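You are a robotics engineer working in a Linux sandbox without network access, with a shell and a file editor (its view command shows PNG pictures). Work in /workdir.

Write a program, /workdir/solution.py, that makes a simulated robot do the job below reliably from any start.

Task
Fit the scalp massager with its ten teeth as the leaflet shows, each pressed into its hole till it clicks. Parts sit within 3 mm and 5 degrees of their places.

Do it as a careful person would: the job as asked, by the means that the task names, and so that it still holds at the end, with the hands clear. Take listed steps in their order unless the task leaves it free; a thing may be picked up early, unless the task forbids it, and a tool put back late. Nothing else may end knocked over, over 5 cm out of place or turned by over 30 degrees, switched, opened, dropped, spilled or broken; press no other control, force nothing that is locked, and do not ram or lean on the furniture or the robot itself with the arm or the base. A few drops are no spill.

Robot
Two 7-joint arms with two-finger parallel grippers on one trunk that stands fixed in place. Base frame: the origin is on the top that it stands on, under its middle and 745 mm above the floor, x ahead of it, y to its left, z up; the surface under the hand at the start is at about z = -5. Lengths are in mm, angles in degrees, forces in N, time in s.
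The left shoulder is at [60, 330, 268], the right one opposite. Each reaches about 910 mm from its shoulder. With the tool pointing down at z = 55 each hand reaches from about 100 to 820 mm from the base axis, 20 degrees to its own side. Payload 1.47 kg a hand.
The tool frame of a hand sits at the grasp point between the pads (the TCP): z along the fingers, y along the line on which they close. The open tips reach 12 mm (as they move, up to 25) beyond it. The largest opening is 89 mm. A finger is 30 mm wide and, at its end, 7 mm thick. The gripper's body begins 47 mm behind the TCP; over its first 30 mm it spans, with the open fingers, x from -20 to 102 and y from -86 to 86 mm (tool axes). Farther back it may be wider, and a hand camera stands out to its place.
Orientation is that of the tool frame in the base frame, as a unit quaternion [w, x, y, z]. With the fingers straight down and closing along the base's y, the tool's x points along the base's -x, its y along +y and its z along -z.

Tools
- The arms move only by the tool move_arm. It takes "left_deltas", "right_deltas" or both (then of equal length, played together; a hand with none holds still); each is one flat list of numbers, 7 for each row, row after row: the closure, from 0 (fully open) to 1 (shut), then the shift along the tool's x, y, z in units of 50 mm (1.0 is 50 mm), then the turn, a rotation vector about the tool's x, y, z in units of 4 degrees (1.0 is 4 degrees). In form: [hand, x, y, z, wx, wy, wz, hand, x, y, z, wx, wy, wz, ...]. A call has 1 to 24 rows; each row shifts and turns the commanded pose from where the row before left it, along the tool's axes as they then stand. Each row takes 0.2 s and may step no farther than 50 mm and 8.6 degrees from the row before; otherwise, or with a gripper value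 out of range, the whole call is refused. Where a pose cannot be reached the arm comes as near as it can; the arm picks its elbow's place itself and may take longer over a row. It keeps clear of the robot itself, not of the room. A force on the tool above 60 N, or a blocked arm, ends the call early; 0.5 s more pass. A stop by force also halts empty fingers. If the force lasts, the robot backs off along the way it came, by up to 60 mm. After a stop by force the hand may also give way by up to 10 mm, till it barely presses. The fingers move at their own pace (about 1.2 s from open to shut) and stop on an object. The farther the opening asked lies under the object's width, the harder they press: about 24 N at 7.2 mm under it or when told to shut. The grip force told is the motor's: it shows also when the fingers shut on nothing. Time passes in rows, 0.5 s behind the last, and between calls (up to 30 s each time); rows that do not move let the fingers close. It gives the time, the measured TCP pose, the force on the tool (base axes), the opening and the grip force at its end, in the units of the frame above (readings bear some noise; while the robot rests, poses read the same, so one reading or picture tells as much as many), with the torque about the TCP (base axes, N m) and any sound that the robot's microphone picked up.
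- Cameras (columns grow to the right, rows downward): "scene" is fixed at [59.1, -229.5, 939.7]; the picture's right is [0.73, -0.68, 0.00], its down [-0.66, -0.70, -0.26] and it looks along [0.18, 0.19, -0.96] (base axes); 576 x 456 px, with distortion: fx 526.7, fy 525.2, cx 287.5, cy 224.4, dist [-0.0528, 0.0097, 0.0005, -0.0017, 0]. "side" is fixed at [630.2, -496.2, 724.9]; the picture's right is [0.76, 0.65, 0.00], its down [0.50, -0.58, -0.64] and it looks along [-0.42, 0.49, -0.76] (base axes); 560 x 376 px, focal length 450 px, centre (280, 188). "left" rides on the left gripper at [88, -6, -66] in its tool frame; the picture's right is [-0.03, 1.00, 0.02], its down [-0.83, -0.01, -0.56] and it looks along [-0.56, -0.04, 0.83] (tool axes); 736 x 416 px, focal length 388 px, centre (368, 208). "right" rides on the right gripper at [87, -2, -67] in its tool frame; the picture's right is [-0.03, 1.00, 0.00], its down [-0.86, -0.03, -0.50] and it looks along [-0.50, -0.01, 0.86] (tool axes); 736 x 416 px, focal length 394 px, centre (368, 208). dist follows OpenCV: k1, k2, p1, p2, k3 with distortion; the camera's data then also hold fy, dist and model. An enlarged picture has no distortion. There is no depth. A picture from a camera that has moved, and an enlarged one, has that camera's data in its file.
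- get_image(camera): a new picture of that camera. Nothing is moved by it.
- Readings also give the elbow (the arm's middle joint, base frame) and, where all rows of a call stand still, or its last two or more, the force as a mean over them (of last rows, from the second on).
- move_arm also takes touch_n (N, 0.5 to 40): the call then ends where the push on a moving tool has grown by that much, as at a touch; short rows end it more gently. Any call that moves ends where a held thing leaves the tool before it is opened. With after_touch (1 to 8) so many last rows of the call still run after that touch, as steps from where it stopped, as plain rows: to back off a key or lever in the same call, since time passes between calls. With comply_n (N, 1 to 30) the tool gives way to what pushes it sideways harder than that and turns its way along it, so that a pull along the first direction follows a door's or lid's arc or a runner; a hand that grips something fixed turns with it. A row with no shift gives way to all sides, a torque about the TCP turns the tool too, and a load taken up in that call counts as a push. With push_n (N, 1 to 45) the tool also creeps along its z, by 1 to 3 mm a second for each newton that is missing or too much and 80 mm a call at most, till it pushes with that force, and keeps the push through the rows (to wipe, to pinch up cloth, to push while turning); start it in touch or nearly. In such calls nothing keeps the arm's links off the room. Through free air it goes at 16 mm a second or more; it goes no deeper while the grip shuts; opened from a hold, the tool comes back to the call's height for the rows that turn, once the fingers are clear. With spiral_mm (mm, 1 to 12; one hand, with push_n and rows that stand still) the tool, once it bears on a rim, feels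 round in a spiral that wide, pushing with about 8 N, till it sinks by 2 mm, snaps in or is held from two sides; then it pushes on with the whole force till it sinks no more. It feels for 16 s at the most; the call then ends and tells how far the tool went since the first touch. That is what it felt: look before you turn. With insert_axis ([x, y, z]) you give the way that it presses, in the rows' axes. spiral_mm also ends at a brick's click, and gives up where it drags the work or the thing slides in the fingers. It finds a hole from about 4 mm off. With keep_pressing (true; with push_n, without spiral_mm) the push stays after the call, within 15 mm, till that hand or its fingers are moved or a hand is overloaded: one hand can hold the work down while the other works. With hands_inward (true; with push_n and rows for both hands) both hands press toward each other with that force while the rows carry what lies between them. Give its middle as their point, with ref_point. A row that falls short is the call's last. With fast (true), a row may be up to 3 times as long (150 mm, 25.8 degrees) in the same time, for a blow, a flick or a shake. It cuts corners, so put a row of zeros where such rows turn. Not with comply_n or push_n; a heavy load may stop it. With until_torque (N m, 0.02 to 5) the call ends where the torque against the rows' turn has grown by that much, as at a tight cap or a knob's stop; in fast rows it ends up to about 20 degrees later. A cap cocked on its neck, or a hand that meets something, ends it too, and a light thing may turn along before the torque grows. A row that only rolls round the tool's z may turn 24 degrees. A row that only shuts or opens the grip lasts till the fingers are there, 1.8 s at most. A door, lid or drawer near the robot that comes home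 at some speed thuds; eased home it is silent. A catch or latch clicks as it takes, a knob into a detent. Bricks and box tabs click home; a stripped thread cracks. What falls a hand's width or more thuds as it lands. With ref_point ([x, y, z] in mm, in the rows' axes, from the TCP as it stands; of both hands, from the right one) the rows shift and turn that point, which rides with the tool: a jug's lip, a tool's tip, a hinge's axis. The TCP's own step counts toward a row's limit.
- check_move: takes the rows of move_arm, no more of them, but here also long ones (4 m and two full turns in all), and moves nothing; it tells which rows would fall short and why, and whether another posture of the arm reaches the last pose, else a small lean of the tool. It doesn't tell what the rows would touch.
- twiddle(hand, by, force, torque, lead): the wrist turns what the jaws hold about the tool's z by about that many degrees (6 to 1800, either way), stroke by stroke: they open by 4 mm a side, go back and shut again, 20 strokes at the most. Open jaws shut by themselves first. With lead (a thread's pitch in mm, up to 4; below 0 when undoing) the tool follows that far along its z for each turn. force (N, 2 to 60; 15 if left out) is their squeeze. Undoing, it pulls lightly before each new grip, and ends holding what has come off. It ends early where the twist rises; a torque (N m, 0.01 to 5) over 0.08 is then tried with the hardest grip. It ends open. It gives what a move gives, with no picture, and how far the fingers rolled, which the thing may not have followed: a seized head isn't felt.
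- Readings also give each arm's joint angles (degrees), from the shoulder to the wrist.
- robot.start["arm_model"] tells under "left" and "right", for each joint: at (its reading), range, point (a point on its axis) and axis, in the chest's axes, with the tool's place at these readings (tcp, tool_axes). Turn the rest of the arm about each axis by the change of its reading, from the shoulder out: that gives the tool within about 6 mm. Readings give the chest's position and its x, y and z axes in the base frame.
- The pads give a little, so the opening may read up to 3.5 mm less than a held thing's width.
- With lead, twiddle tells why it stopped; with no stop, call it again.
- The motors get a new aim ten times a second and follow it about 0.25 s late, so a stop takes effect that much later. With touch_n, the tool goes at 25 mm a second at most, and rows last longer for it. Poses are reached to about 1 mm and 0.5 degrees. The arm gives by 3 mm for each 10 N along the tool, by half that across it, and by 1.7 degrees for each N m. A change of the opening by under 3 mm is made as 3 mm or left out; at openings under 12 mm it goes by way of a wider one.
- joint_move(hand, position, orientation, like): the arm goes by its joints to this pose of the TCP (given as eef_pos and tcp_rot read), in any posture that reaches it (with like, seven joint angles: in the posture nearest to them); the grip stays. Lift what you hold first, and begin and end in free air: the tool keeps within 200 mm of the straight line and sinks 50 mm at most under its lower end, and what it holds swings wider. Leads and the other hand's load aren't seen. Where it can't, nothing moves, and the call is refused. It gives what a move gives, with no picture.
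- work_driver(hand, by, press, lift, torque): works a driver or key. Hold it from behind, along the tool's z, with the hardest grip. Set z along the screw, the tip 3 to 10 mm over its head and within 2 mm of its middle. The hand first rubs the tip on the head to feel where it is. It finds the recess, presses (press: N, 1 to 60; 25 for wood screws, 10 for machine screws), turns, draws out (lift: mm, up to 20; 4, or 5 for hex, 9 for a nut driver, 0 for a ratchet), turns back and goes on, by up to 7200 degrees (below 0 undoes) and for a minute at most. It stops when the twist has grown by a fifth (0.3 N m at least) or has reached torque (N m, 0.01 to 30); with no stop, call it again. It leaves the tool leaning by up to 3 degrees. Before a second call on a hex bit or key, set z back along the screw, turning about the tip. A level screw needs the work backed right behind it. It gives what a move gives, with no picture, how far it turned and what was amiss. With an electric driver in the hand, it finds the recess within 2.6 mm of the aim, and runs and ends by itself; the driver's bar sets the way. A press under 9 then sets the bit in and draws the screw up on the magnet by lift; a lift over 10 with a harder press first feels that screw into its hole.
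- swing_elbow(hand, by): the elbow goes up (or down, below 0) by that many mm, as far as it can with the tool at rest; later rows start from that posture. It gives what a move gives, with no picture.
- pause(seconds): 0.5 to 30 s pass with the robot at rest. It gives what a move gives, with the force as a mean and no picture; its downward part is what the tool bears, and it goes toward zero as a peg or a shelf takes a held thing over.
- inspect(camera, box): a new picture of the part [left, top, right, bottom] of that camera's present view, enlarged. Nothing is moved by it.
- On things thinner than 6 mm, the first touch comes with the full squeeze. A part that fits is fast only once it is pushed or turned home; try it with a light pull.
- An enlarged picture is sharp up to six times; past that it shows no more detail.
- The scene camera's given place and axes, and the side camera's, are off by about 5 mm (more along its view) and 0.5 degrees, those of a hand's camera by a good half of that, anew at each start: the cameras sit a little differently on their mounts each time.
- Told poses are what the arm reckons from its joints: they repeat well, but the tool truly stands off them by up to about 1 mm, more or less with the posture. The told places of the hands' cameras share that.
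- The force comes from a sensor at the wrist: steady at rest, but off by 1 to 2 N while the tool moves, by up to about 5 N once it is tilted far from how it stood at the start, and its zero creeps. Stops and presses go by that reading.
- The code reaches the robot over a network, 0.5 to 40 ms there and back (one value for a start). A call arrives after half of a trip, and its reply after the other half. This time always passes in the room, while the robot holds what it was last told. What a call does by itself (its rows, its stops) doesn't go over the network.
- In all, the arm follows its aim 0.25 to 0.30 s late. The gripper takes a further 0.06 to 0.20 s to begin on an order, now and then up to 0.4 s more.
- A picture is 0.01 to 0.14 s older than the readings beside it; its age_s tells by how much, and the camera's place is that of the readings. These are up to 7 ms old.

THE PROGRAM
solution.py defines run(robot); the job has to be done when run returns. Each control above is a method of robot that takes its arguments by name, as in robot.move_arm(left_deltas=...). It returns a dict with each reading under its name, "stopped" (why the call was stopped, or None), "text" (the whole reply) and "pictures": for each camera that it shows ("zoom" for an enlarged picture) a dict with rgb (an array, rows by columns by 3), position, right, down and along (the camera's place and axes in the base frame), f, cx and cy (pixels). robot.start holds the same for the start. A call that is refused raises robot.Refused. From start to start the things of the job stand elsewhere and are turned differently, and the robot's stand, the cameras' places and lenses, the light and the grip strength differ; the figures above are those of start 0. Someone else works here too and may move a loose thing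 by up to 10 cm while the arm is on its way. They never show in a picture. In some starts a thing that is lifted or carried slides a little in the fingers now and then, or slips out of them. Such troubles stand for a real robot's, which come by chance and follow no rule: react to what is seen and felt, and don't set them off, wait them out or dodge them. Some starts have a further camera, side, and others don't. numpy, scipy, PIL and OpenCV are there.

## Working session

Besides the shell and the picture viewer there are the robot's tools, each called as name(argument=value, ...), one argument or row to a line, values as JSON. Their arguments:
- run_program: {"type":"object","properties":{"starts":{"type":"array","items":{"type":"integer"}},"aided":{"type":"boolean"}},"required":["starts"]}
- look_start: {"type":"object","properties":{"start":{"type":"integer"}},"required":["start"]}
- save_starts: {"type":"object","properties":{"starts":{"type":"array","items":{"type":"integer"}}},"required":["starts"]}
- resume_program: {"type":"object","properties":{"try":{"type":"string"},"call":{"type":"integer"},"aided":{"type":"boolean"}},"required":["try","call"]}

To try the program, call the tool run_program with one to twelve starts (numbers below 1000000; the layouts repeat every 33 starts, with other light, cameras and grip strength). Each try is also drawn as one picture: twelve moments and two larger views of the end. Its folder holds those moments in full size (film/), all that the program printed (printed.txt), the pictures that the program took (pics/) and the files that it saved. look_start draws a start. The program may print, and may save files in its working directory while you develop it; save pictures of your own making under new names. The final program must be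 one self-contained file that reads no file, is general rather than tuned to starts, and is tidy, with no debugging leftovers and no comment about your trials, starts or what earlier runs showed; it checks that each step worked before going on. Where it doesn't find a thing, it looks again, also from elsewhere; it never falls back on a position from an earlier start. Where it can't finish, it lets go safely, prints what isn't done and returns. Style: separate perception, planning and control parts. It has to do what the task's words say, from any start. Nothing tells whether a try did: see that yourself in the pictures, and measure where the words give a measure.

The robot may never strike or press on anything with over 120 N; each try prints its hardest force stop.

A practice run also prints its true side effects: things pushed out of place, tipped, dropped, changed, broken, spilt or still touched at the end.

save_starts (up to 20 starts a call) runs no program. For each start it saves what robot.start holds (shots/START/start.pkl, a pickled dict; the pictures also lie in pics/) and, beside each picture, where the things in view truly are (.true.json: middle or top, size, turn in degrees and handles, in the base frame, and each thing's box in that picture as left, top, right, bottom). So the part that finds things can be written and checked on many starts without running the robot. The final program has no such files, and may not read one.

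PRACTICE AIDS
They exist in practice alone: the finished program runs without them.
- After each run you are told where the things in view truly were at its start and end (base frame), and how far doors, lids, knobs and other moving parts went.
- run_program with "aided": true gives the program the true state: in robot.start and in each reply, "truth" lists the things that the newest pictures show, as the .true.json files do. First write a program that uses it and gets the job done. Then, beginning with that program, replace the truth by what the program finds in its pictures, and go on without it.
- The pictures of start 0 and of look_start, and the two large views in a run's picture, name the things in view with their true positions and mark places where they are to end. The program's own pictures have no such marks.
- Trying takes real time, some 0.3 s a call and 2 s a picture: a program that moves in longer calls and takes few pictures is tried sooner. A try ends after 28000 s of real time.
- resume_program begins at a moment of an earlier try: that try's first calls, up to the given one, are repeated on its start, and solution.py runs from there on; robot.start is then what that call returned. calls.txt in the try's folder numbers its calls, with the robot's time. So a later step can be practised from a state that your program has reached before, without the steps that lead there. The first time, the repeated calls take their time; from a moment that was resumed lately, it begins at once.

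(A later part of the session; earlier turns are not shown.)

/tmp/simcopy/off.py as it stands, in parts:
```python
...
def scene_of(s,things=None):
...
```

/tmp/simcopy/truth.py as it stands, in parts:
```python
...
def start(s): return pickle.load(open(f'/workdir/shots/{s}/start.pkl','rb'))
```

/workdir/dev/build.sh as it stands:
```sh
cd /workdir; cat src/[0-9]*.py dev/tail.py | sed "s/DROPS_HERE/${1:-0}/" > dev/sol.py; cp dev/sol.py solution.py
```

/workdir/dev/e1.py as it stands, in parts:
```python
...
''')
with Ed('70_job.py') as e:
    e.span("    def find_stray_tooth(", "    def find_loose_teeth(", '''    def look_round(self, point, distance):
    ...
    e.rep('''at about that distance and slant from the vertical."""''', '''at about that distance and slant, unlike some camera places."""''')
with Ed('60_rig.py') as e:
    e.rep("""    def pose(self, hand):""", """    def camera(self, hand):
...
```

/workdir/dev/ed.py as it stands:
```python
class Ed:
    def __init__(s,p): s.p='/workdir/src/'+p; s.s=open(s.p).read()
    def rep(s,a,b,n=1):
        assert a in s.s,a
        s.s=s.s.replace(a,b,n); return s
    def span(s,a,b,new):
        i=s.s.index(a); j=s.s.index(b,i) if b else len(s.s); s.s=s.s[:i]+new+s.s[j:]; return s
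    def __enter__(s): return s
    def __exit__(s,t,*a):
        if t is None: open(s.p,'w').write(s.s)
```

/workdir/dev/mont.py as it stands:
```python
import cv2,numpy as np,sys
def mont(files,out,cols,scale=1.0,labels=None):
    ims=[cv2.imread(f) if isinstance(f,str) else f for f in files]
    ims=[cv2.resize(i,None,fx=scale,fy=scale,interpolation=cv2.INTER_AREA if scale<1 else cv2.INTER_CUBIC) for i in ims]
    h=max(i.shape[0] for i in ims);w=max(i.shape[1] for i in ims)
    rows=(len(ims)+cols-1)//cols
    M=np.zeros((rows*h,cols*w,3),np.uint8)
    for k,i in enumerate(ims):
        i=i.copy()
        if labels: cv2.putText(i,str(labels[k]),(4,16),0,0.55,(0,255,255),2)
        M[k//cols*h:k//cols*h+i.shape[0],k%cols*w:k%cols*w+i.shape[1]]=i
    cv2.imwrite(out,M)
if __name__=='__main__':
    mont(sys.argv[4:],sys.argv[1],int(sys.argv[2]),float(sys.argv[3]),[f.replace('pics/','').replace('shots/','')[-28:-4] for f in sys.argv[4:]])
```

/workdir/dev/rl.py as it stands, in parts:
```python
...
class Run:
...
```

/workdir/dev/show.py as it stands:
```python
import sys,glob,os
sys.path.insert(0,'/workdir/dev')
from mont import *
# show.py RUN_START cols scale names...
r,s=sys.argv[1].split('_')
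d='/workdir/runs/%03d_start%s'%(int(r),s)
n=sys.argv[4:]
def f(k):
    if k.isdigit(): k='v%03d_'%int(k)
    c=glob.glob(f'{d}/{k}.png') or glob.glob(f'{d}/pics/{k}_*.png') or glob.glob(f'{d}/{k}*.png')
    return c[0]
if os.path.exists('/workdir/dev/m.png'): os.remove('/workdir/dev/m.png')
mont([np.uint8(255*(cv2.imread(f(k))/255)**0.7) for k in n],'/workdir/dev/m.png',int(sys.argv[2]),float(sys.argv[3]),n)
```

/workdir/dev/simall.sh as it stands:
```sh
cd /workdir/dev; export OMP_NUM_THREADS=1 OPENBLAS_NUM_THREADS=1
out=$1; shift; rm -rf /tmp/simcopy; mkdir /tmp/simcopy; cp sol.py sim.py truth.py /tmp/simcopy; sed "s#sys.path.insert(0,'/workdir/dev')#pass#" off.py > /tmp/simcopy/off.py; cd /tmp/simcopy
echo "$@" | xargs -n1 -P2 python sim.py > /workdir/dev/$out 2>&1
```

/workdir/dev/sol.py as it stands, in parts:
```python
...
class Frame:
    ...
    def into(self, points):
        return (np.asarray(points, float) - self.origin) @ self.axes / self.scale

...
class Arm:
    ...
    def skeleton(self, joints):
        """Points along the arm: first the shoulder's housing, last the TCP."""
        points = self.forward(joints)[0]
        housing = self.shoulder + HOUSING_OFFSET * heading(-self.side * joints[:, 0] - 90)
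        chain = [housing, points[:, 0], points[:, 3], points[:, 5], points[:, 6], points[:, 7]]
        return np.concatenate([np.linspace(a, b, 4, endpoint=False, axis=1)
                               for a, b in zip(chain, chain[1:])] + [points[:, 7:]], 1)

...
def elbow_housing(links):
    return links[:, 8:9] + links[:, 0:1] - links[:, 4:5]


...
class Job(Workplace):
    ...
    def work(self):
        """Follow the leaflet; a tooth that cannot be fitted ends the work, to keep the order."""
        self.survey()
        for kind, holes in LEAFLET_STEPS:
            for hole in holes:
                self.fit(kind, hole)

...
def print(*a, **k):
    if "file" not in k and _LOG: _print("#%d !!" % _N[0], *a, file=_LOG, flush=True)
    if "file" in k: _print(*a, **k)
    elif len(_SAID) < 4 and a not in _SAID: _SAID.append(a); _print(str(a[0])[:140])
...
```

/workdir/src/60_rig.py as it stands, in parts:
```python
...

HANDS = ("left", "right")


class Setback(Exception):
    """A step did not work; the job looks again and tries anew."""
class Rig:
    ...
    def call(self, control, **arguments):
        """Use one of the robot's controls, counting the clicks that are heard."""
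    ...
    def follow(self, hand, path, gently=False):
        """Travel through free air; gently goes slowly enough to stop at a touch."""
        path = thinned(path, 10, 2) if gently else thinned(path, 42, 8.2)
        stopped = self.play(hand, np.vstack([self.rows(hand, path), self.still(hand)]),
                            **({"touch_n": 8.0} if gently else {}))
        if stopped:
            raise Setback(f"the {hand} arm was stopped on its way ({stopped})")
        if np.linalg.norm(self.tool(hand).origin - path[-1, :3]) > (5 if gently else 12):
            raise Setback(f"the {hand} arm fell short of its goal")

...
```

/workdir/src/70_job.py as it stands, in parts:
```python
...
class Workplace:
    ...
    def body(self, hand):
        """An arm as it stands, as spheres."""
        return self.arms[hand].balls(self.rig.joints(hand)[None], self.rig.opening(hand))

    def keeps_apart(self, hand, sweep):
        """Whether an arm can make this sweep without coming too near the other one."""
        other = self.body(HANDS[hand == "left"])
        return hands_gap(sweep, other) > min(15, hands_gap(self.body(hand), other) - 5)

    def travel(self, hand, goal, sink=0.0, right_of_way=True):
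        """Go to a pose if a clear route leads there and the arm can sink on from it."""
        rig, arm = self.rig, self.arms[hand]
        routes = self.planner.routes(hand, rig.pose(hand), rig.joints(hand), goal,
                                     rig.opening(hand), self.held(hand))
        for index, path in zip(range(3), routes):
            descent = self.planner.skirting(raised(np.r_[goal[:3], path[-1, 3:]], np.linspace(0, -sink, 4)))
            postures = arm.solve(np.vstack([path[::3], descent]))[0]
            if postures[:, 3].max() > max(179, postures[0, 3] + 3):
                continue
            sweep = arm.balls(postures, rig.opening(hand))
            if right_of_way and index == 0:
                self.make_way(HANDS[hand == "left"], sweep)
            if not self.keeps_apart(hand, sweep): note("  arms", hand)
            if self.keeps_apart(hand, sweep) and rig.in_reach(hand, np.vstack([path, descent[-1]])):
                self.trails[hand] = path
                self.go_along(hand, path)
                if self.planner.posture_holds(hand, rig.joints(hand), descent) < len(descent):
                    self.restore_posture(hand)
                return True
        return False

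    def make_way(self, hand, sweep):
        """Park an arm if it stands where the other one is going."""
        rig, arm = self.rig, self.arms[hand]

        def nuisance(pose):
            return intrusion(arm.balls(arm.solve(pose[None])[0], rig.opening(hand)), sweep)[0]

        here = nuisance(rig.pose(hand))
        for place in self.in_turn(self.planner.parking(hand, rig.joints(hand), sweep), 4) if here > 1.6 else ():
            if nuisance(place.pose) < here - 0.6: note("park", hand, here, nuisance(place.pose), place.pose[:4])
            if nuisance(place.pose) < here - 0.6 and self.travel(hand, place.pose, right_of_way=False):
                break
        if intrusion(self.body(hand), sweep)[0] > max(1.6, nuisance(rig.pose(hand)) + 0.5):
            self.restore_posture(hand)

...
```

```bash
cd /workdir/dev; python - <<'E'
from ed import Ed
with Ed('70_job.py') as e:
    e.rep('''    def travel(self, hand, goal, sink=0.0, right_of_way=True):
        """Go to a pose if a clear route leads there and the arm can sink on from it."""
        rig, arm = self.rig, self.arms[hand]
''','''    def travel(self, hand, goal, sink=0.0, right_of_way=2):
        """Go to a pose if a clear route leads there and the arm can sink on from it.

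        With a right of way of 1 the other arm makes room; with 2 this one
        first lets the other one out, should they bar each other's way.
        """
        rig, arm = self.rig, self.arms[hand]
''')
    e.rep('''                self.make_way(HANDS[hand == "left"], sweep)
''','''                self.make_way(OTHER_HAND[hand], sweep)
                if right_of_way == 2 and not self.keeps_apart(hand, sweep):
                    self.make_way(OTHER_HAND[hand], sweep, right_of_way=1)
                    return self.travel(hand, goal, sink, right_of_way=0)
''')
    e.rep('''other = self.body(HANDS[hand == "left"])''','''other = self.body(OTHER_HAND[hand])''')
    e.rep("def make_way(self, hand, sweep):","def make_way(self, hand, sweep, right_of_way=0):")
    e.rep("self.travel(hand, place.pose, right_of_way=False)","self.travel(hand, place.pose, 0, right_of_way)")
with Ed('60_rig.py') as e:
    e.rep('''HANDS = ("left", "right")
''','''HANDS = ("left", "right")
OTHER_HAND = {"left": "right", "right": "left"}
''')
E
sh build.sh; sh simall.sh s2.txt 181 159; cat s2.txt; cd ../runs; for s in 79 80; do echo == $s; grep -v "fingers left\|fingers right\|  F \|posture\|  arms" 030_start$s/log.txt | grep -B6 -A1 "!!" | cut -c1-170 | head -40; done
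```

```text
181 L16 done 10 sh 526 X 600 +74 t409 cpu57 option=39 park=21 dragged=1 arms=12
159 L27 done 10 sh 544 X 619 +74 t410 cpu62 option=41 park=22 arms=12
== 79
#102 confirm [[354.7 316.2 3.1] 84.8 0.774 153]
#102 option Pick left 4.8 [355.2 321.3 25.6 264.8 -10.0 0.902] 24.0 [2.5 0 22.5] False
#106 lying [[355.0 318.2 3.3] 84.9 0.924 132]
#109 felt 6.1 [-0.5 0 0.2]
#110 felt 6.1 [-0.5 -0.1 0.4]
#110 touch 7.1 [-0.5 -0.1 0.4]
#112 !! At hole 3 of the near row: the fingers did not get the loose tooth.
#112 option Option left 0.341 [343.6 279.1 240.1 225.0 10.6 -10.6] None  
--
#457 depth 7.4 [0.654 -0.223]
#459 option Option left 0.509 [261.7 137.8 85.9 255.0 0 0] 0  
#463 sight [near 5] [263.9 137.3 17.9] [2.2 -0.482 0.026] [0.769 0.67] 145
#465 felt -4.2 [-0.6 -0.4 0.6]
#465 top True [1.17 -0.071 0.827]
#467   heard snap
#471 !! All ten teeth have clicked home.
#471 real 965.3 cpu 80.0
== 80
#109 lying [[405.0 331.4 4.1] -3.4 0.862 102]
#112 felt -1.03 [0.6 0.2 -0.2]
#112 touch -0.03 [0.6 0.2 -0.2]
#114 grip 38.7 38.9 [0.5 0.2 0] [-0.064 -0.217 1.9]
#115 option Option left 2.2 [180.2 -8.1 23.3 90.0 -0.086 -1.3] None  
#117   stopped stopped in row 14 (left hand): the held thing left the tool; the commanded pose is now the measured one
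#117 !! At hole 3 of the near row: the left arm was stopped on its way (stopped in row 14 (left hand): the held thing left the tool; the commanded pose is now the measure
#117 option Option left 2.1 [375.9 -63.7 23.3 165.0 1.2 -0.416] None  
#117 park right 5.1 3.6 [464.2 -182.9 240.0 -100.0]
#121 !! At hole 3 of the near row: the tooth slipped out of the fingers.
#121 option Option left 0.122 [371.1 -28.0 221.1 150.0 -15.0 -26.0] None  
#121 park right 5.0 3.5 [464.2 -182.9 240.0 -160.0]
#127 candidate short 0.462 [214.7 -61.9 5.0] 172.5
#127 candidate short 0.324 [227.1 -61.9 5.0] 7.5
#128 confirm [[213.7 -64.4 5.0] -178.5 0.625 83]
#128 option Pick left 5.6 [213.5 -55.7 22.9 -268.5 0.01 0] 48.9 [8.7 0 17.9] False
#132 lying [[214.1 -66.2 5.0] 179.2 0.444 153]
#132 !! At hole 3 of the near row: the loose tooth is not where it was.
#132 option Option left 0.177 [231.4 -28.8 221.1 105.0 -29.0 -7.8] None  
--
#382   heard snap
#384 option Pick left 0.586 [356.6 309.2 74.6 180.0 0 0] 24.0 [-5.0 0 21.8] True
#388 sight 1 [351.1 309.2 18.0] [-0.565 0.019 -0.03] [0.963 0.842 0.363] 178
#391 grip 9.3 10.0 [0.5 0.8 -0.6] [0.144 0.011 0.29]
#392 option Option left 0.42 [343.4 185.2 79.2 -104.8 0 0] None  
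#394   stopped stopped in row 9 (left hand): the held thing left the tool; the commanded pose is now the measured one
#394 !! At hole 1 of the near row: the left arm was stopped on its way (stopped in row 9 (left hand): the held thing left the tool; the commanded pose is now the measured
#394 !! At hole 1 of the near row: the tooth slipped out of the fingers.
#394 option Option left 0.309 [307.4 224.3 221.1 240.0 26.0 -15.0] None  
--
#474 depth 8.1 [-0.209 0.404]
#476 option Option left 0.218 [322.8 108.0 89.7 240.0 0 0] 0  
#480 sight [near 5] [323.1 107.8 19.8] [0.312 -0.166 0.197] [0.587 0.757] 152
#482 felt -4.4 [0.4 0.6 -0.2]
#482 top True [0.652 0.116 0.634]
#485   heard snap
#489 !! All ten teeth have clicked home.
#489 real 985.8 cpu 101.6
```

```bash
cd /workdir/dev; python - <<'E'
from ed import Ed
with Ed('60_rig.py') as e:
    e.rep('''        if stopped:
            raise Setback(f"the {hand} arm was stopped''','''        if stopped:
            self.reading = self.call("pause", seconds=0.8)      # fingers that lost their load shut
            raise Setback(f"the {hand} arm was stopped''')
E
sh build.sh; cat > sum.sh <<'E'
cd /workdir/runs; for d in $1_start*; do L=$d/log.txt; echo "${d#*start} arms $(grep -c '  arms' $L) check $(grep -c '  check' $L) park $(grep -c ' park' $L) back $(grep -c 'back out' $L) opts $(grep -c ' option' $L) snaps $(grep -c 'heard.*snap' $L) setbacks $(grep -c '!! At' $L) cpu $(tail -1 $L | cut -d' ' -f5) | $(grep '!!' $L | tail -1 | cut -c1-50) | $(grep heard $L | grep -v 'heard snap$' | cut -c1-40 | tr '\n' ';')"; done
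cd ../dev; python t35.py ${1#0} | grep -v '\[\]$'
E
```

```text
(no output)
```

run_program(
  starts=[81,82,84,88,93,181,159,114],
  aided=false,
)

```text
start 81: the program ran to its end; ended at 698 s after 512 calls; force stops 0; side effects: none; picture: runs/032_start81/film.png
truly, at the start (base frame, mm): long wooden tooth middle [261.0, 402.0, 37.0], turned -136.0 degrees; medium wooden tooth middle [241.0, -40.0, 33.0], turned 148.0 degrees; short wooden tooth middle [303.0, 365.0, 4.0], turned 46.0 degrees; medium wooden tooth middle [220.0, 2.0, 33.0], turned 112.0 degrees; long wooden tooth middle [225.0, 431.0, 37.0], turned -170.0 degrees; long wooden tooth middle [289.0, -43.0, 37.0], turned 95.0 degrees; medium wooden tooth middle [270.0, 448.0, 33.0], turned 17.0 degrees; short wooden tooth middle [185.0, 454.0, 4.0], turned 160.0 degrees; medium wooden tooth middle [268.0, -1.0, 33.0], turned 56.0 degrees; long wooden tooth middle [316.0, -5.0, 37.0], turned 154.0 degrees; leaflet middle [534.0, 218.0, 133.0], turned -88.0 degrees; tooth rack middle [266.0, -22.0, 9.0], turned -94.0 degrees; orange rice basket middle [44.0, 798.0, 21.0], turned -76.0 degrees; wooden massager back middle [253.0, 211.0, 12.0], turned -87.0 degrees; green rubber mat middle [253.0, 209.0, 2.0], turned -87.0 degrees; small steel beaker middle [187.0, 821.0, 26.0], turned -143.0 degrees
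truly, at the end (base frame, mm): long wooden tooth middle [237.0, 299.0, 39.0], turned -118.0 degrees; medium wooden tooth middle [238.0, 280.0, 35.0], turned -60.0 degrees; short wooden tooth middle [265.0, 252.0, 31.0], turned -162.0 degrees; medium wooden tooth middle [266.0, 233.0, 35.0], turned -99.0 degrees; long wooden tooth middle [241.0, 222.0, 39.0], turned 71.0 degrees; long wooden tooth middle [266.0, 214.0, 39.0], turned -39.0 degrees; medium wooden tooth middle [240.0, 242.0, 35.0], turned -132.0 degrees; short wooden tooth middle [239.0, 261.0, 31.0], turned -87.0 degrees; medium wooden tooth middle [264.0, 272.0, 35.0], turned -2.0 degrees; long wooden tooth middle [263.0, 291.0, 39.0], turned 171.0 degrees; wooden massager back middle [254.0, 210.0, 12.0], turned -87.0 degrees; green rubber mat middle [253.0, 210.0, 2.0], turned -87.0 degrees; tooth rack middle [232.0, 412.0, 9.0], turned -69.0 degrees; yellow coarse sieve middle [-40.0, 870.0, 12.0], turned -58.0 degrees; leaflet middle [534.0, 218.0, 133.0], turned -88.0 degrees; tooth rack middle [266.0, -21.0, 9.0], turned -94.0 degrees
All ten teeth have clicked home.

start 82: the program ran to its end; ended at 741 s after 501 calls; force stops 0; side effects: none; picture: runs/032_start82/film.png
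truly, at the start (base frame, mm): long wooden tooth middle [276.0, 14.0, 25.0], turned 73.0 degrees; medium wooden tooth middle [192.0, 384.0, 22.0], turned 88.0 degrees; short wooden tooth middle [166.0, 337.0, -5.0], turned -160.0 degrees; medium wooden tooth middle [320.0, 5.0, 22.0], turned 70.0 degrees; long wooden tooth middle [211.0, 423.0, 25.0], turned -47.0 degrees; long wooden tooth middle [291.0, -27.0, 25.0], turned -26.0 degrees; medium wooden tooth middle [256.0, 426.0, 22.0], turned 173.0 degrees; short wooden tooth middle [232.0, 22.0, 18.0], turned 125.0 degrees; medium wooden tooth middle [236.0, 387.0, 22.0], turned 153.0 degrees; long wooden tooth middle [247.0, -19.0, 25.0], turned 39.0 degrees; leaflet middle [460.0, 249.0, 115.0], turned -72.0 degrees; tooth rack middle [273.0, -5.0, -1.0], turned -101.0 degrees; orange rice basket middle [15.0, 783.0, 11.0], turned -118.0 degrees; small steel beaker middle [100.0, 815.0, 18.0], turned -48.0 degrees; muslin middle [197.0, 682.0, 11.0], its own corners [[282.0, 637.0, -9.0], [243.0, 746.0, -8.0], [140.0, 728.0, -9.0], [178.0, 553.0, -9.0]], 21% lying open; green rubber mat middle [246.0, 200.0, -8.0], turned -94.0 degrees
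truly, at the end (base frame, mm): long wooden tooth middle [267.0, 272.0, 27.0], turned 83.0 degrees; medium wooden tooth middle [240.0, 230.0, 23.0], turned -25.0 degrees; short wooden tooth middle [264.0, 237.0, 19.0], turned -21.0 degrees; medium wooden tooth middle [265.0, 255.0, 23.0], turned 139.0 degrees; long wooden tooth middle [238.0, 212.0, 27.0], turned 147.0 degrees; long wooden tooth middle [244.0, 283.0, 27.0], turned -16.0 degrees; medium wooden tooth middle [262.0, 219.0, 23.0], turned 60.0 degrees; short wooden tooth middle [241.0, 248.0, 19.0], turned 132.0 degrees; medium wooden tooth middle [243.0, 265.0, 23.0], turned 162.0 degrees; long wooden tooth middle [261.0, 202.0, 27.0], turned -173.0 degrees; wooden massager back middle [249.0, 199.0, 2.0], turned -95.0 degrees; green rubber mat middle [246.0, 200.0, -8.0], turned -94.0 degrees; yellow coarse sieve middle [-106.0, 767.0, 2.0], turned -26.0 degrees; leaflet middle [460.0, 249.0, 115.0], turned -72.0 degrees; tooth rack middle [273.0, -5.0, -1.0], turned -101.0 degrees; tooth rack middle [210.0, 435.0, -1.0], turned -88.0 degrees
All ten teeth have clicked home.

start 84: the program ran to its end; ended at 966 s after 607 calls; force stops 0; side effects: none; picture: runs/032_start84/film.png
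truly, at the start (base frame, mm): long wooden tooth middle [178.0, -106.0, 30.0], turned -24.0 degrees; medium wooden tooth middle [199.0, 374.0, 26.0], turned 67.0 degrees; short wooden tooth middle [244.0, 428.0, -4.0], turned -104.0 degrees; medium wooden tooth middle [270.0, 322.0, 26.0], turned 80.0 degrees; long wooden tooth middle [164.0, -58.0, 30.0], turned -38.0 degrees; long wooden tooth middle [300.0, 362.0, 30.0], turned 147.0 degrees; medium wooden tooth middle [214.0, -71.0, 26.0], turned 131.0 degrees; short wooden tooth middle [192.0, 303.0, -4.0], turned 173.0 degrees; medium wooden tooth middle [219.0, 329.0, 26.0], turned -176.0 degrees; long wooden tooth middle [249.0, 368.0, 30.0], turned 149.0 degrees; leaflet middle [458.0, 13.0, 131.0], turned -83.0 degrees; orange rice basket middle [184.0, 778.0, 11.0], turned -65.0 degrees; yellow coarse sieve middle [82.0, 872.0, 3.0], turned -118.0 degrees; wooden massager back middle [212.0, 146.0, 3.0], turned -101.0 degrees; green rubber mat middle [212.0, 145.0, -7.0], turned -101.0 degrees; small steel beaker middle [293.0, 774.0, 18.0], turned -106.0 degrees
truly, at the end (base frame, mm): long wooden tooth middle [204.0, 164.0, 32.0], turned 174.0 degrees; medium wooden tooth middle [208.0, 184.0, 27.0], turned -50.0 degrees; short wooden tooth middle [236.0, 188.0, 23.0], turned -41.0 degrees; medium wooden tooth middle [232.0, 168.0, 27.0], turned -20.0 degrees; long wooden tooth middle [244.0, 228.0, 32.0], turned -169.0 degrees; long wooden tooth middle [228.0, 148.0, 32.0], turned 30.0 degrees; medium wooden tooth middle [240.0, 208.0, 27.0], turned 16.0 degrees; short wooden tooth middle [212.0, 203.0, 23.0], turned -86.0 degrees; medium wooden tooth middle [216.0, 223.0, 27.0], turned -117.0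 degrees; long wooden tooth middle [220.0, 243.0, 32.0], turned 124.0 degrees; wooden massager back middle [214.0, 147.0, 3.0], turned -102.0 degrees; green rubber mat middle [212.0, 145.0, -7.0], turned -101.0 degrees; tooth rack middle [252.0, 376.0, 1.0], turned -96.0 degrees; leaflet middle [458.0, 13.0, 131.0], turned -83.0 degrees; yellow coarse sieve middle [82.0, 872.0, 3.0], turned -118.0 degrees; tooth rack middle [159.0, -79.0, 1.0], turned -105.0 degrees
At hole 3 of the far row: the fingers did not get the loose tooth.
At hole 2 of the near row: the tooth does not show clearly in the fingers.
All ten teeth have clicked home.

start 88: the program ran to its end; ended at 753 s after 491 calls; force stops 0; side effects: none; picture: runs/032_start88/film.png
truly, at the start (base frame, mm): long wooden tooth middle [298.0, 9.0, 38.0], turned -52.0 degrees; medium wooden tooth middle [323.0, -32.0, 34.0], turned 122.0 degrees; short wooden tooth middle [282.0, 345.0, 5.0], turned 84.0 degrees; medium wooden tooth middle [308.0, 427.0, 34.0], turned -129.0 degrees; long wooden tooth middle [210.0, 413.0, 38.0], turned 102.0 degrees; long wooden tooth middle [347.0, 9.0, 38.0], turned -2.0 degrees; medium wooden tooth middle [289.0, 383.0, 34.0], turned -59.0 degrees; short wooden tooth middle [311.0, 324.0, 5.0], turned -80.0 degrees; medium wooden tooth middle [259.0, 420.0, 34.0], turned 53.0 degrees; long wooden tooth middle [240.0, 376.0, 38.0], turned -150.0 degrees; yellow coarse sieve middle [1.0, 804.0, 11.0], turned -85.0 degrees; orange rice basket middle [81.0, 858.0, 20.0], turned -37.0 degrees; leaflet middle [552.0, 203.0, 128.0], turned -83.0 degrees; tooth rack middle [298.0, -12.0, 9.0], turned -90.0 degrees; small steel beaker middle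 [287.0, 841.0, 27.0], turned -56.0 degrees; muslin middle [321.0, 672.0, 21.0], its own corners [[399.0, 616.0, 0.0], [376.0, 729.0, 1.0], [272.0, 725.0, 0.0], [285.0, 548.0, 0.0]], 21% lying open
truly, at the end (base frame, mm): long wooden tooth middle [294.0, 267.0, 39.0], turned -142.0 degrees; medium wooden tooth middle [294.0, 247.0, 35.0], turned -59.0 degrees; short wooden tooth middle [268.0, 238.0, 31.0], turned 43.0 degrees; medium wooden tooth middle [294.0, 208.0, 35.0], turned 109.0 degrees; long wooden tooth middle [268.0, 199.0, 39.0], turned -19.0 degrees; long wooden tooth middle [294.0, 189.0, 39.0], turned -107.0 degrees; medium wooden tooth middle [268.0, 257.0, 35.0], turned -134.0 degrees; short wooden tooth middle [294.0, 228.0, 31.0], turned -46.0 degrees; medium wooden tooth middle [268.0, 218.0, 35.0], turned -68.0 degrees; long wooden tooth middle [269.0, 277.0, 39.0], turned 104.0 degrees; wooden massager back middle [281.0, 185.0, 12.0], turned -91.0 degrees; green rubber mat middle [280.0, 182.0, 2.0], turned -90.0 degrees; tooth rack middle [262.0, 400.0, 9.0], turned -82.0 degrees; tooth rack middle [298.0, -12.0, 9.0], turned -90.0 degrees; leaflet middle [552.0, 203.0, 128.0], turned -83.0 degrees
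All ten teeth have clicked home.

start 93: the program ran to its end; ended at 713 s after 491 calls; force stops 0; side effects: none; picture: runs/032_start93/film.png
truly, at the start (base frame, mm): long wooden tooth middle [210.0, -8.0, 37.0], turned -93.0 degrees; medium wooden tooth middle [246.0, 439.0, 33.0], turned -145.0 degrees; short wooden tooth middle [258.0, 392.0, 4.0], turned -8.0 degrees; medium wooden tooth middle [150.0, 419.0, 33.0], turned -124.0 degrees; long wooden tooth middle [198.0, 429.0, 37.0], turned -62.0 degrees; long wooden tooth middle [166.0, 464.0, 37.0], turned -77.0 degrees; medium wooden tooth middle [224.0, 37.0, 33.0], turned 34.0 degrees; short wooden tooth middle [89.0, 454.0, 4.0], turned -97.0 degrees; medium wooden tooth middle [258.0, 3.0, 33.0], turned 127.0 degrees; long wooden tooth middle [214.0, 474.0, 37.0], turned 101.0 degrees; leaflet middle [487.0, 181.0, 131.0], turned -89.0 degrees; tooth rack middle [253.0, 23.0, 9.0], turned 104.0 degrees; orange rice basket middle [4.0, 811.0, 19.0], turned -125.0 degrees; muslin middle [191.0, 723.0, 20.0], its own corners [[275.0, 678.0, 0.0], [237.0, 787.0, 0.0], [135.0, 769.0, 0.0], [171.0, 595.0, 0.0]], 21% lying open; small steel beaker middle [46.0, 883.0, 26.0], turned -53.0 degrees; yellow coarse sieve middle [-103.0, 805.0, 10.0], turned -73.0 degrees
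truly, at the end (base frame, mm): long wooden tooth middle [250.0, 314.0, 38.0], turned 46.0 degrees; medium wooden tooth middle [225.0, 302.0, 34.0], turned -100.0 degrees; short wooden tooth middle [252.0, 275.0, 30.0], turned 49.0 degrees; medium wooden tooth middle [227.0, 264.0, 34.0], turned -179.0 degrees; long wooden tooth middle [229.0, 244.0, 38.0], turned -178.0 degrees; long wooden tooth middle [224.0, 322.0, 38.0], turned -70.0 degrees; medium wooden tooth middle [251.0, 294.0, 34.0], turned 53.0 degrees; short wooden tooth middle [226.0, 283.0, 30.0], turned -99.0 degrees; medium wooden tooth middle [254.0, 256.0, 34.0], turned 40.0 degrees; long wooden tooth middle [255.0, 236.0, 38.0], turned -42.0 degrees; wooden massager back middle [242.0, 232.0, 11.0], turned -86.0 degrees; green rubber mat middle [242.0, 230.0, 1.0], turned -85.0 degrees; yellow coarse sieve middle [-103.0, 805.0, 10.0], turned -73.0 degrees; tooth rack middle [194.0, 449.0, 9.0], turned 102.0 degrees; leaflet middle [487.0, 181.0, 131.0], turned -89.0 degrees; tooth rack middle [253.0, 23.0, 9.0], turned 104.0 degrees
All ten teeth have clicked home.

start 181: the program ran to its end; ended at 790 s after 530 calls; force stops 0; side effects: none; picture: runs/032_start181/film.png
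truly, at the start (base frame, mm): long wooden tooth middle [276.0, 14.0, 25.0], turned 73.0 degrees; medium wooden tooth middle [192.0, 384.0, 22.0], turned 88.0 degrees; short wooden tooth middle [166.0, 337.0, -5.0], turned -160.0 degrees; medium wooden tooth middle [320.0, 5.0, 22.0], turned 70.0 degrees; long wooden tooth middle [211.0, 423.0, 25.0], turned -47.0 degrees; long wooden tooth middle [291.0, -27.0, 25.0], turned -26.0 degrees; medium wooden tooth middle [256.0, 426.0, 22.0], turned 173.0 degrees; short wooden tooth middle [232.0, 22.0, 18.0], turned 125.0 degrees; medium wooden tooth middle [236.0, 387.0, 22.0], turned 153.0 degrees; long wooden tooth middle [247.0, -19.0, 25.0], turned 39.0 degrees; orange rice basket middle [15.0, 783.0, 11.0], turned -118.0 degrees; small steel beaker middle [100.0, 815.0, 18.0], turned -48.0 degrees; muslin middle [197.0, 682.0, 11.0], its own corners [[282.0, 637.0, -9.0], [243.0, 746.0, -8.0], [140.0, 728.0, -9.0], [178.0, 553.0, -9.0]], 21% lying open; yellow coarse sieve middle [-106.0, 767.0, 2.0], turned -26.0 degrees; leaflet middle [460.0, 249.0, 115.0], turned -72.0 degrees; teal soaking cup middle [26.0, 940.0, 14.0], turned -127.0 degrees
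truly, at the end (base frame, mm): long wooden tooth middle [266.0, 272.0, 27.0], turned 83.0 degrees; medium wooden tooth middle [239.0, 230.0, 23.0], turned 8.0 degrees; short wooden tooth middle [263.0, 237.0, 19.0], turned -108.0 degrees; medium wooden tooth middle [264.0, 255.0, 23.0], turned 126.0 degrees; long wooden tooth middle [238.0, 212.0, 27.0], turned 173.0 degrees; long wooden tooth middle [243.0, 283.0, 27.0], turned -16.0 degrees; medium wooden tooth middle [262.0, 219.0, 23.0], turned 44.0 degrees; short wooden tooth middle [241.0, 247.0, 19.0], turned 135.0 degrees; medium wooden tooth middle [242.0, 265.0, 23.0], turned 146.0 degrees; long wooden tooth middle [261.0, 202.0, 27.0], turned -173.0 degrees; wooden massager back middle [249.0, 199.0, 2.0], turned -94.0 degrees; green rubber mat middle [246.0, 200.0, -8.0], turned -94.0 degrees; yellow coarse sieve middle [-106.0, 767.0, 2.0], turned -26.0 degrees; leaflet middle [460.0, 249.0, 115.0], turned -72.0 degrees; tooth rack middle [273.0, -5.0, -1.0], turned -101.0 degrees; tooth rack middle [211.0, 435.0, -1.0], turned -89.0 degrees
All ten teeth have clicked home.

start 159: the program ran to its end; ended at 739 s after 637 calls; force stops 0; side effects: none; picture: runs/032_start159/film.png
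truly, at the start (base frame, mm): long wooden tooth middle [210.0, -8.0, 37.0], turned -93.0 degrees; medium wooden tooth middle [246.0, 439.0, 33.0], turned -145.0 degrees; short wooden tooth middle [258.0, 392.0, 4.0], turned -8.0 degrees; medium wooden tooth middle [150.0, 419.0, 33.0], turned -124.0 degrees; long wooden tooth middle [198.0, 429.0, 37.0], turned -62.0 degrees; long wooden tooth middle [166.0, 464.0, 37.0], turned -77.0 degrees; medium wooden tooth middle [224.0, 37.0, 33.0], turned 34.0 degrees; short wooden tooth middle [89.0, 454.0, 4.0], turned -97.0 degrees; medium wooden tooth middle [258.0, 3.0, 33.0], turned 127.0 degrees; long wooden tooth middle [214.0, 474.0, 37.0], turned 101.0 degrees; leaflet middle [487.0, 181.0, 131.0], turned -89.0 degrees; orange rice basket middle [4.0, 811.0, 19.0], turned -125.0 degrees; muslin middle [191.0, 723.0, 20.0], its own corners [[275.0, 678.0, 0.0], [238.0, 787.0, 0.0], [135.0, 769.0, 0.0], [171.0, 595.0, 0.0]], 21% lying open; small steel beaker middle [46.0, 883.0, 26.0], turned -53.0 degrees; tooth rack middle [253.0, 23.0, 9.0], turned 104.0 degrees; teal soaking cup middle [106.0, 944.0, 21.0], turned -107.0 degrees
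truly, at the end (base frame, mm): long wooden tooth middle [251.0, 313.0, 38.0], turned 166.0 degrees; medium wooden tooth middle [226.0, 302.0, 34.0], turned -129.0 degrees; short wooden tooth middle [253.0, 274.0, 30.0], turned -42.0 degrees; medium wooden tooth middle [228.0, 263.0, 34.0], turned 135.0 degrees; long wooden tooth middle [229.0, 244.0, 38.0], turned -179.0 degrees; long wooden tooth middle [224.0, 321.0, 38.0], turned -73.0 degrees; medium wooden tooth middle [252.0, 293.0, 34.0], turned 38.0 degrees; short wooden tooth middle [227.0, 282.0, 30.0], turned -70.0 degrees; medium wooden tooth middle [254.0, 255.0, 34.0], turned 42.0 degrees; long wooden tooth middle [255.0, 235.0, 38.0], turned 15.0 degrees; wooden massager back middle [242.0, 231.0, 11.0], turned -87.0 degrees; green rubber mat middle [242.0, 230.0, 1.0], turned -85.0 degrees; leaflet middle [487.0, 181.0, 131.0], turned -89.0 degrees; tooth rack middle [194.0, 449.0, 9.0], turned 102.0 degrees; tooth rack middle [253.0, 23.0, 9.0], turned 104.0 degrees; orange rice basket middle [4.0, 811.0, 19.0], turned -125.0 degrees
Trying again: the right arm was stopped on its way (stopped in row 6 (right hand): the arm was blocked (forearm on something outside); the c
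At hole 2 of the near row: the right arm was stopped on its way (stopped in row 13 (right hand): the arm was blocked (forearm on something o
At hole 1 of the far row: the left arm was stopped on its way (stopped in row 4 (left hand): the arm was blocked (arm near the other arm); t
At hole 5 of the far row: the right arm was stopped on its way (stopped in row 14 (right hand): the arm was blocked (forearm on something ou

start 114: the program ran to its end; ended at 1157 s after 770 calls; force stops 0; side effects: none; picture: runs/032_start114/film.png
truly, at the start (base frame, mm): long wooden tooth middle [261.0, 402.0, 37.0], turned -136.0 degrees; medium wooden tooth middle [241.0, -40.0, 33.0], turned 148.0 degrees; short wooden tooth middle [313.0, 376.0, 4.0], turned -135.0 degrees; medium wooden tooth middle [220.0, 2.0, 33.0], turned 112.0 degrees; long wooden tooth middle [225.0, 431.0, 37.0], turned -170.0 degrees; long wooden tooth middle [289.0, -43.0, 37.0], turned 95.0 degrees; medium wooden tooth middle [270.0, 448.0, 33.0], turned 17.0 degrees; short wooden tooth middle [185.0, 454.0, 4.0], turned 160.0 degrees; medium wooden tooth middle [268.0, -1.0, 33.0], turned 56.0 degrees; long wooden tooth middle [316.0, -5.0, 37.0], turned 154.0 degrees; leaflet middle [534.0, 218.0, 133.0], turned -88.0 degrees; tooth rack middle [266.0, -22.0, 9.0], turned -94.0 degrees; orange rice basket middle [44.0, 798.0, 21.0], turned -76.0 degrees; small steel beaker middle [187.0, 821.0, 26.0], turned -143.0 degrees; yellow coarse sieve middle [-40.0, 870.0, 12.0], turned -58.0 degrees; muslin middle [264.0, 701.0, 21.0], its own corners [[344.0, 650.0, 0.0], [315.0, 761.0, 1.0], [211.0, 751.0, 0.0], [235.0, 575.0, 0.0]], 21% lying open
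truly, at the end (base frame, mm): long wooden tooth middle [261.0, 402.0, 37.0], turned -136.0 degrees; medium wooden tooth middle [240.0, 281.0, 35.0], turned -59.0 degrees; short wooden tooth middle [266.0, 253.0, 31.0], turned 17.0 degrees; medium wooden tooth middle [267.0, 234.0, 35.0], turned -98.0 degrees; long wooden tooth middle [225.0, 431.0, 37.0], turned -170.0 degrees; long wooden tooth middle [372.0, 356.0, 4.0], turned 0.0 degrees; medium wooden tooth middle [241.0, 242.0, 35.0], turned -131.0 degrees; short wooden tooth middle [240.0, 262.0, 31.0], turned -108.0 degrees; medium wooden tooth middle [265.0, 272.0, 35.0], turned -2.0 degrees; long wooden tooth middle [264.0, 291.0, 39.0], turned 168.0 degrees; tooth rack middle [232.0, 412.0, 9.0], turned -69.0 degrees; leaflet middle [534.0, 218.0, 133.0], turned -88.0 degrees; wooden massager back middle [255.0, 211.0, 12.0], turned -88.0 degrees; green rubber mat middle [253.0, 209.0, 2.0], turned -87.0 degrees; muslin middle [264.0, 701.0, 21.0], its own corners [[344.0, 650.0, 0.0], [315.0, 761.0, 1.0], [211.0, 751.0, 0.0], [235.0, 575.0, 0.0]], 21% lying open; tooth rack middle [268.0, -24.0, 9.0], turned -95.0 degrees
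At hole 5 of the far row: the left arm was stopped on its way (stopped in row 13 (left hand): the held thing left the tool; the commanded po
At hole 5 of the far row: the tooth slipped out of the fingers.
Giving up: hole 5 of the far row could not be fitted.
Not done: long tooth in hole 5 of the far row; long tooth in hole 1 of the near row; long tooth in hole 5 of the near row
```

```bash
cd /workdir/dev; sh sum.sh 032 | cut -c1-330; cd ../runs; grep -v "fingers left\|fingers right\|  F \|posture\|  arms" 032_start114/log.txt | awk '/slipped/{c++} c>0' | cut -c1-140 | head -32; cd ../dev; python - <<'E'
from rl import *
r=Run('32_159'); sc,P,st=scene_of(93)
print({k:np.round(v['position']) for k,v in start(159)['pictures'].items()},{k:np.round(v['position']) for k,v in start(93)['pictures'].items()})
W=lambda p:sc.work.into(p).round().astype(int)
for n,x in enumerate(r.calls):
    t=x[2].get('text','')
    if 'leant' in t or 'blocked' in t:
        h='left' if 'left_deltas' in x[1] else 'right'
        L=P.arms[h].skeleton(np.array([x[2][h+'_joint angles']]))
        print(n,x[0],h,'house',W(elbow_housing(L)[0,0]),'elbow',L[0,8].round(),'wrist',L[0,12].round(),'tcp',L[0,-1].round(),[l[-40:] for l in t.split('\n') if 'leant' in l],(x[2]['stopped'] or '')[52:82])
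E
```

```text
114 arms 0 check 0 park 16 back 0 opts 79 snaps 7 setbacks 2 cpu 248.5 | #770 !! Not done: long tooth in hole 5 of the far  | 
159 arms 40 check 143 park 70 back 1 opts 55 snaps 10 setbacks 3 cpu 111.5 | #637 !! All ten teeth have clicked home. | 
181 arms 3 check 12 park 19 back 0 opts 51 snaps 10 setbacks 0 cpu 115.3 | #530 !! All ten teeth have clicked home. | 
81 arms 0 check 0 park 17 back 0 opts 36 snaps 10 setbacks 0 cpu 62.8 | #512 !! All ten teeth have clicked home. | 
82 arms 0 check 9 park 18 back 0 opts 47 snaps 10 setbacks 0 cpu 109.9 | #501 !! All ten teeth have clicked home. | 
84 arms 0 check 0 park 23 back 0 opts 47 snaps 10 setbacks 2 cpu 125.4 | #607 !! All ten teeth have clicked home. | 
88 arms 0 check 0 park 18 back 0 opts 42 snaps 10 setbacks 0 cpu 85.7 | #491 !! All ten teeth have clicked home. | 
93 arms 9 check 0 park 19 back 0 opts 44 snaps 10 setbacks 0 cpu 84.8 | #491 !! All ten teeth have clicked home. | 
032_start159 [(25, 'the right forearm leant on something, up to 24 N'), (26, 'the right forearm leant on something, up to 25 N'), (30, 'the right forearm leant on something, up to 25 N')]
#321 !! At hole 5 of the far row: the tooth slipped out of the fingers.
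#321 option Option left 0.146 [261.5 92.2 241.0 150.0 -7.5 -13.0] None  
#325 candidate long 0.855 [320.5 20.1 5.0] 7.5
#325 candidate long 0.719 [259.3 373.8 5.0] 22.5
#325 candidate long 0.427 [341.8 23.9 5.0] 22.5
#325 candidate long 0.401 [240.5 365.1 5.0] 37.5
#325 candidate long 0.36 [279.3 380.1 5.0] 30.0
#326 confirm [[320.3 22.0 5.0] 3.8 0.695 214]
#326 option Nudge left 7.2 [332.1 17.8 35.1 133.8 9.0 -9.4] 0  
#330 lying [[320.9 22.4 4.9] 4.2 0.669 205]
#333 felt 1.4 [0.6 -0.4 0.6]
#334 felt 1.4 [0.5 -0.3 0.5]
#334 touch 2.4 [0.5 -0.3 0.5]
#336 nudged -1.2 [-1.7 31.5 1.4] [-2.1 31.9 0] [0 -0.7 0.1]
#340 confirm [[319.7 31.4 4.9] 1.9 0.363 191]
#340 option Option left 0.143 [304.9 30.4 241.0 150.0 -7.5 -13.0] None  
#344 candidate long 0.832 [320.3 19.5 5.0] 0
#344 candidate long 0.453 [341.5 22.0 5.0] 15.0
#344 candidate long 0.444 [464.0 -1.7 5.0] 7.5
#344 candidate long 0.413 [272.7 179.7 9.0] 75.0
#344 candidate long 0.316 [299.0 23.3 5.0] 157.5
#345 confirm [[320.4 22.1 4.9] 3.9 0.699 209]
#345 option Nudge left 7.2 [332.2 17.9 35.0 133.9 9.0 -9.4] 0  
#349 lying [[320.6 22.6 4.8] 4.1 0.668 205]
#352 felt 1.5 [0 -0.7 0]
#353 felt 1.5 [0 -0.8 0]
#353 touch 2.5 [0 -0.8 0]
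#355 nudged -1.2 [-2.3 32.2 0.766] [-2.2 31.9 0] [0.1 -0.9 -0.1]
#359 confirm [[318.8 31.2 4.9] 1.9 0.365 195]
#359 option Option left 0.149 [305.1 30.5 241.0 150.0 -7.5 -13.0] None  
#363 candidate long 0.832 [320.4 19.6 5.0] 0
#363 candidate long 0.457 [272.8 179.8 9.0] 75.0
{'scene': array([ 281.,  559., 1034.]), 'right': array([372.,  62., 331.]), 'left': array([-22., 736., 340.]), 'side': array([-126., -262.,  733.])} {'scene': array([ 357.,  514., 1050.]), 'right': array([375.,  23., 313.]), 'left': array([-17., 734., 400.]), 'side': array([-102., -307.,  727.])}
25 move_arm right house [ 606 -204  565] elbow [  63. -344.  565.] wrist [ 358. -153.  560.] tcp [ 422. -111.  314.] ['t forearm leant on something, up to 24 N'] forearm on something outside);
26 pause right house [ 606 -205  565] elbow [  63. -344.  565.] wrist [ 357. -153.  560.] tcp [ 422. -110.  314.] ['t forearm leant on something, up to 25 N'] 
30 move_arm right house [ 533 -162  560] elbow [  87. -276.  560.] wrist [226.  16. 423.] tcp [257.  86. 176.] ['t forearm leant on something, up to 25 N'] 
34 move_arm right house [ 610 -223  565] elbow [  51. -345.  565.] wrist [ 332. -162.  461.] tcp [ 395. -121.  214.] ['t forearm leant on something, up to 43 N'] 
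35 joint_move right house [ 607 -236  565] elbow [  46. -338.  565.] wrist [ 331. -162.  461.] tcp [ 395. -123.  214.] ['t forearm leant on something, up to 42 N'] 
254 move_arm right house [ 597 -185  565] elbow [  78. -336.  565.] wrist [ 361. -161.  453.] tcp [ 426. -120.  207.] ['t forearm leant on something, up to 37 N'] (forearm on something outside)
459 move_arm left house [-138 -108  563] elbow [ 37. 363. 563.] wrist [-107.  673.  481.] tcp [-140.  746.  236.] [] rm near the other arm); the co
525 move_arm right house [ 580 -159  564] elbow [  90. -334.  564.] wrist [ 359. -138.  453.] tcp [420. -93. 206.] ['t forearm leant on something, up to 45 N'] (forearm on something outside)
```

View /workdir/runs/032_start159/film.png

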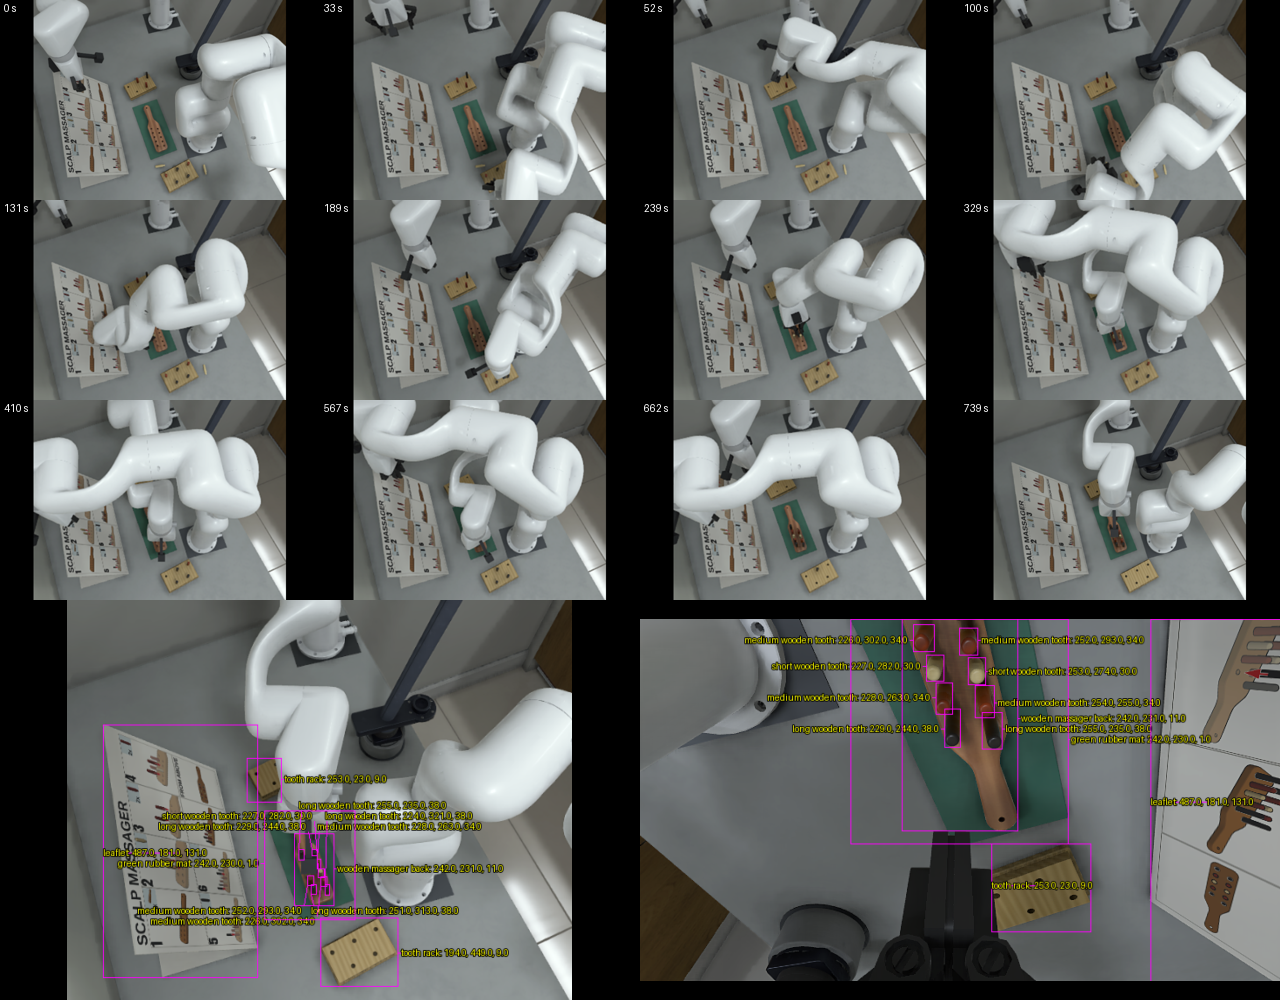

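```bash
cd /workdir/runs; grep "option [NPD]\|touch\|nudged\|!!\|grip\|dragged" 032_start114/log.txt | awk '/slipped/{c++} c>0' | cut -c1-120 | tail -22; echo; grep "  check" 032_start159/log.txt | cut -d' ' -f2- | sed 's/[0-9][0-9, .]*/N/g' | cut -c1-100 | sort | uniq -c | sort -rn | head -4; grep "park\|option\|  check\|!!" 032_start159/log.txt | awk '/check/{c++} {l[NR]=$0} c==1&&!s{s=NR} END{for(i=s-6;i<s+14;i++)print l[i]}' | cut -c1-130; cd ../dev; python show.py 32_114 2 0.7 330 340
```

```text
#652 touch 1.8 [0.1 -0.4 -0.1]
#654 nudged -1.2 [-1.6 32.3 0.887] [-2.1 31.9 0] [0 -0.9 -0.3]
#663 option Nudge left 7.3 [332.1 17.7 34.9 133.7 9.0 -9.4] 0  
#671 touch 1.3 [-0.2 -0.2 0.4]
#673 nudged -1.2 [-2.6 31.8 -0.01] [-2.1 31.9 0] [0 -0.5 0.2]
#682 option Nudge left 7.2 [332.5 17.8 34.9 133.7 9.0 -9.4] 0  
#689 touch 0.55 [-0.2 -0.4 0.2]
#691 nudged -1.2 [-2.4 31.8 -0.45] [-2.1 31.9 0] [-0.2 -0.7 -0.1]
#700 option Nudge left 7.3 [332.4 17.6 34.9 133.8 9.0 -9.4] 0  
#708 touch 1.06 [0 -0.8 0.6]
#710 nudged -1.2 [-2.5 31.1 -0.337] [-2.1 31.9 0] [0 -0.9 0]
#719 option Nudge left 7.2 [332.2 18.0 34.9 133.8 9.0 -9.4] 0  
#726 touch -0.045 [0.2 -0.8 0]
#728 nudged -1.2 [-2.2 31.6 -1.5] [-2.1 31.9 0] [0.3 -0.9 -0.2]
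#737 option Nudge left 7.1 [332.1 20.5 34.9 133.4 8.9 -9.5] 0  
#744 touch -0.959 [-0.1 -0.7 0.5]
#746 nudged -1.2 [-1.2 31.6 -1.6] [-1.9 31.9 0] [1.8 -1.3 2.6]
#750 option Pick left 4.8 [327.2 37.4 27.0 181.7 -0.299 10.0] 24.0 [1.8 0 22.4] False
#757 touch 0.631 [0.3 -1.2 0.5]
#759 grip 9.7 10.0 [0.5 -1.2 0.3] [0.081 0.355 1.6]
#768 !! Giving up: hole 5 of the far row could not be fitted.
#770 !! Not done: long tooth in hole 5 of the far row; long tooth in hole 1 of the near row; long tooth in hole 5 of the

     96   check right hand would fall short: row N(row N: the arm would meet the other arm; short by Nmm and
     43   check left hand would fall short: row N(row N: the arm would meet the other arm; short by Nmm and 
      2   check left hand would fall short: row N(row N: the arm would meet the other arm; short by Nmm
      2   check left hand would fall short: row N(row N: the arm would meet the other arm; short by N
#295 park right 8.5 0.382 [420.0 -27.9 240.0 -140.0]
#305 option Option left 0.884 [228.0 254.9 70.9 94.3 35.0 2.5] None  
#316 option Option right 1.6 [227.5 261.7 82.7 255.0 0 0] 0  
#316 park left 10.5 3.0 [-175.0 737.0 240.0 300.0]
#332 option Pick right 2.4 [206.1 -5.5 75.2 135.0 -8.5 -8.5] 24.0 [0 0 21.8] True
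#332 park left 3.2 1.8 [432.4 115.0 390.0 150.0]
#333   check left hand would fall short: row 12, 13, 14, 15, 16, 17, 18, 19, 20, 21, 22, 23 (row 12: the arm would meet the other 
#333 park left 3.2 2.2 [464.1 182.9 390.0 220.0]
#334   check left hand would fall short: row 3, 4, 5, 6, 7, 8, 9, 10, 11, 12, 13, 14, 15, 16 (row 3: the arm would meet the other 
#335   check left hand would fall short: row 12, 13, 14, 15, 16, 17, 18, 19, 20, 21 (row 12: the arm would meet the other arm; sho
#336   check left hand would fall short: row 4, 5, 6, 7, 8, 9, 10, 11, 12, 13, 14, 15, 16, 17 (row 4: the arm would meet the other
#336 park left 3.2 2.3 [420.0 27.9 390.0 140.0]
#336 park left 3.2 1.8 [432.4 115.0 390.0 90.0]
#337   check left hand would fall short: row 12, 13, 14, 15, 16, 17, 18, 19, 20, 21, 22, 23 (row 12: the arm would meet the other 
#339   check right hand would fall short: row 1 (row 1: the arm would meet the other arm; short by 30.0 mm and 0.0 degrees; anothe
#340   check right hand would fall short: row 1 (row 1: the arm would meet the other arm; short by 30.0 mm and 0.0 degrees; anothe
#341   check right hand would fall short: row 1 (row 1: the arm would meet the other arm; short by 60.0 mm and 0.0 degrees; anothe
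#341 option Pick left 2.5 [213.6 -8.7 75.8 180.0 0 24.0] 24.0 [5.0 0 21.8] True
#341 park right 9.1 0.388 [483.5 -255.3 240.0 -170.0]
#342   check right hand would fall short: row 1 (row 1: the arm would meet the other arm; short by 30.0 mm and 0.0 degrees; anothe
```

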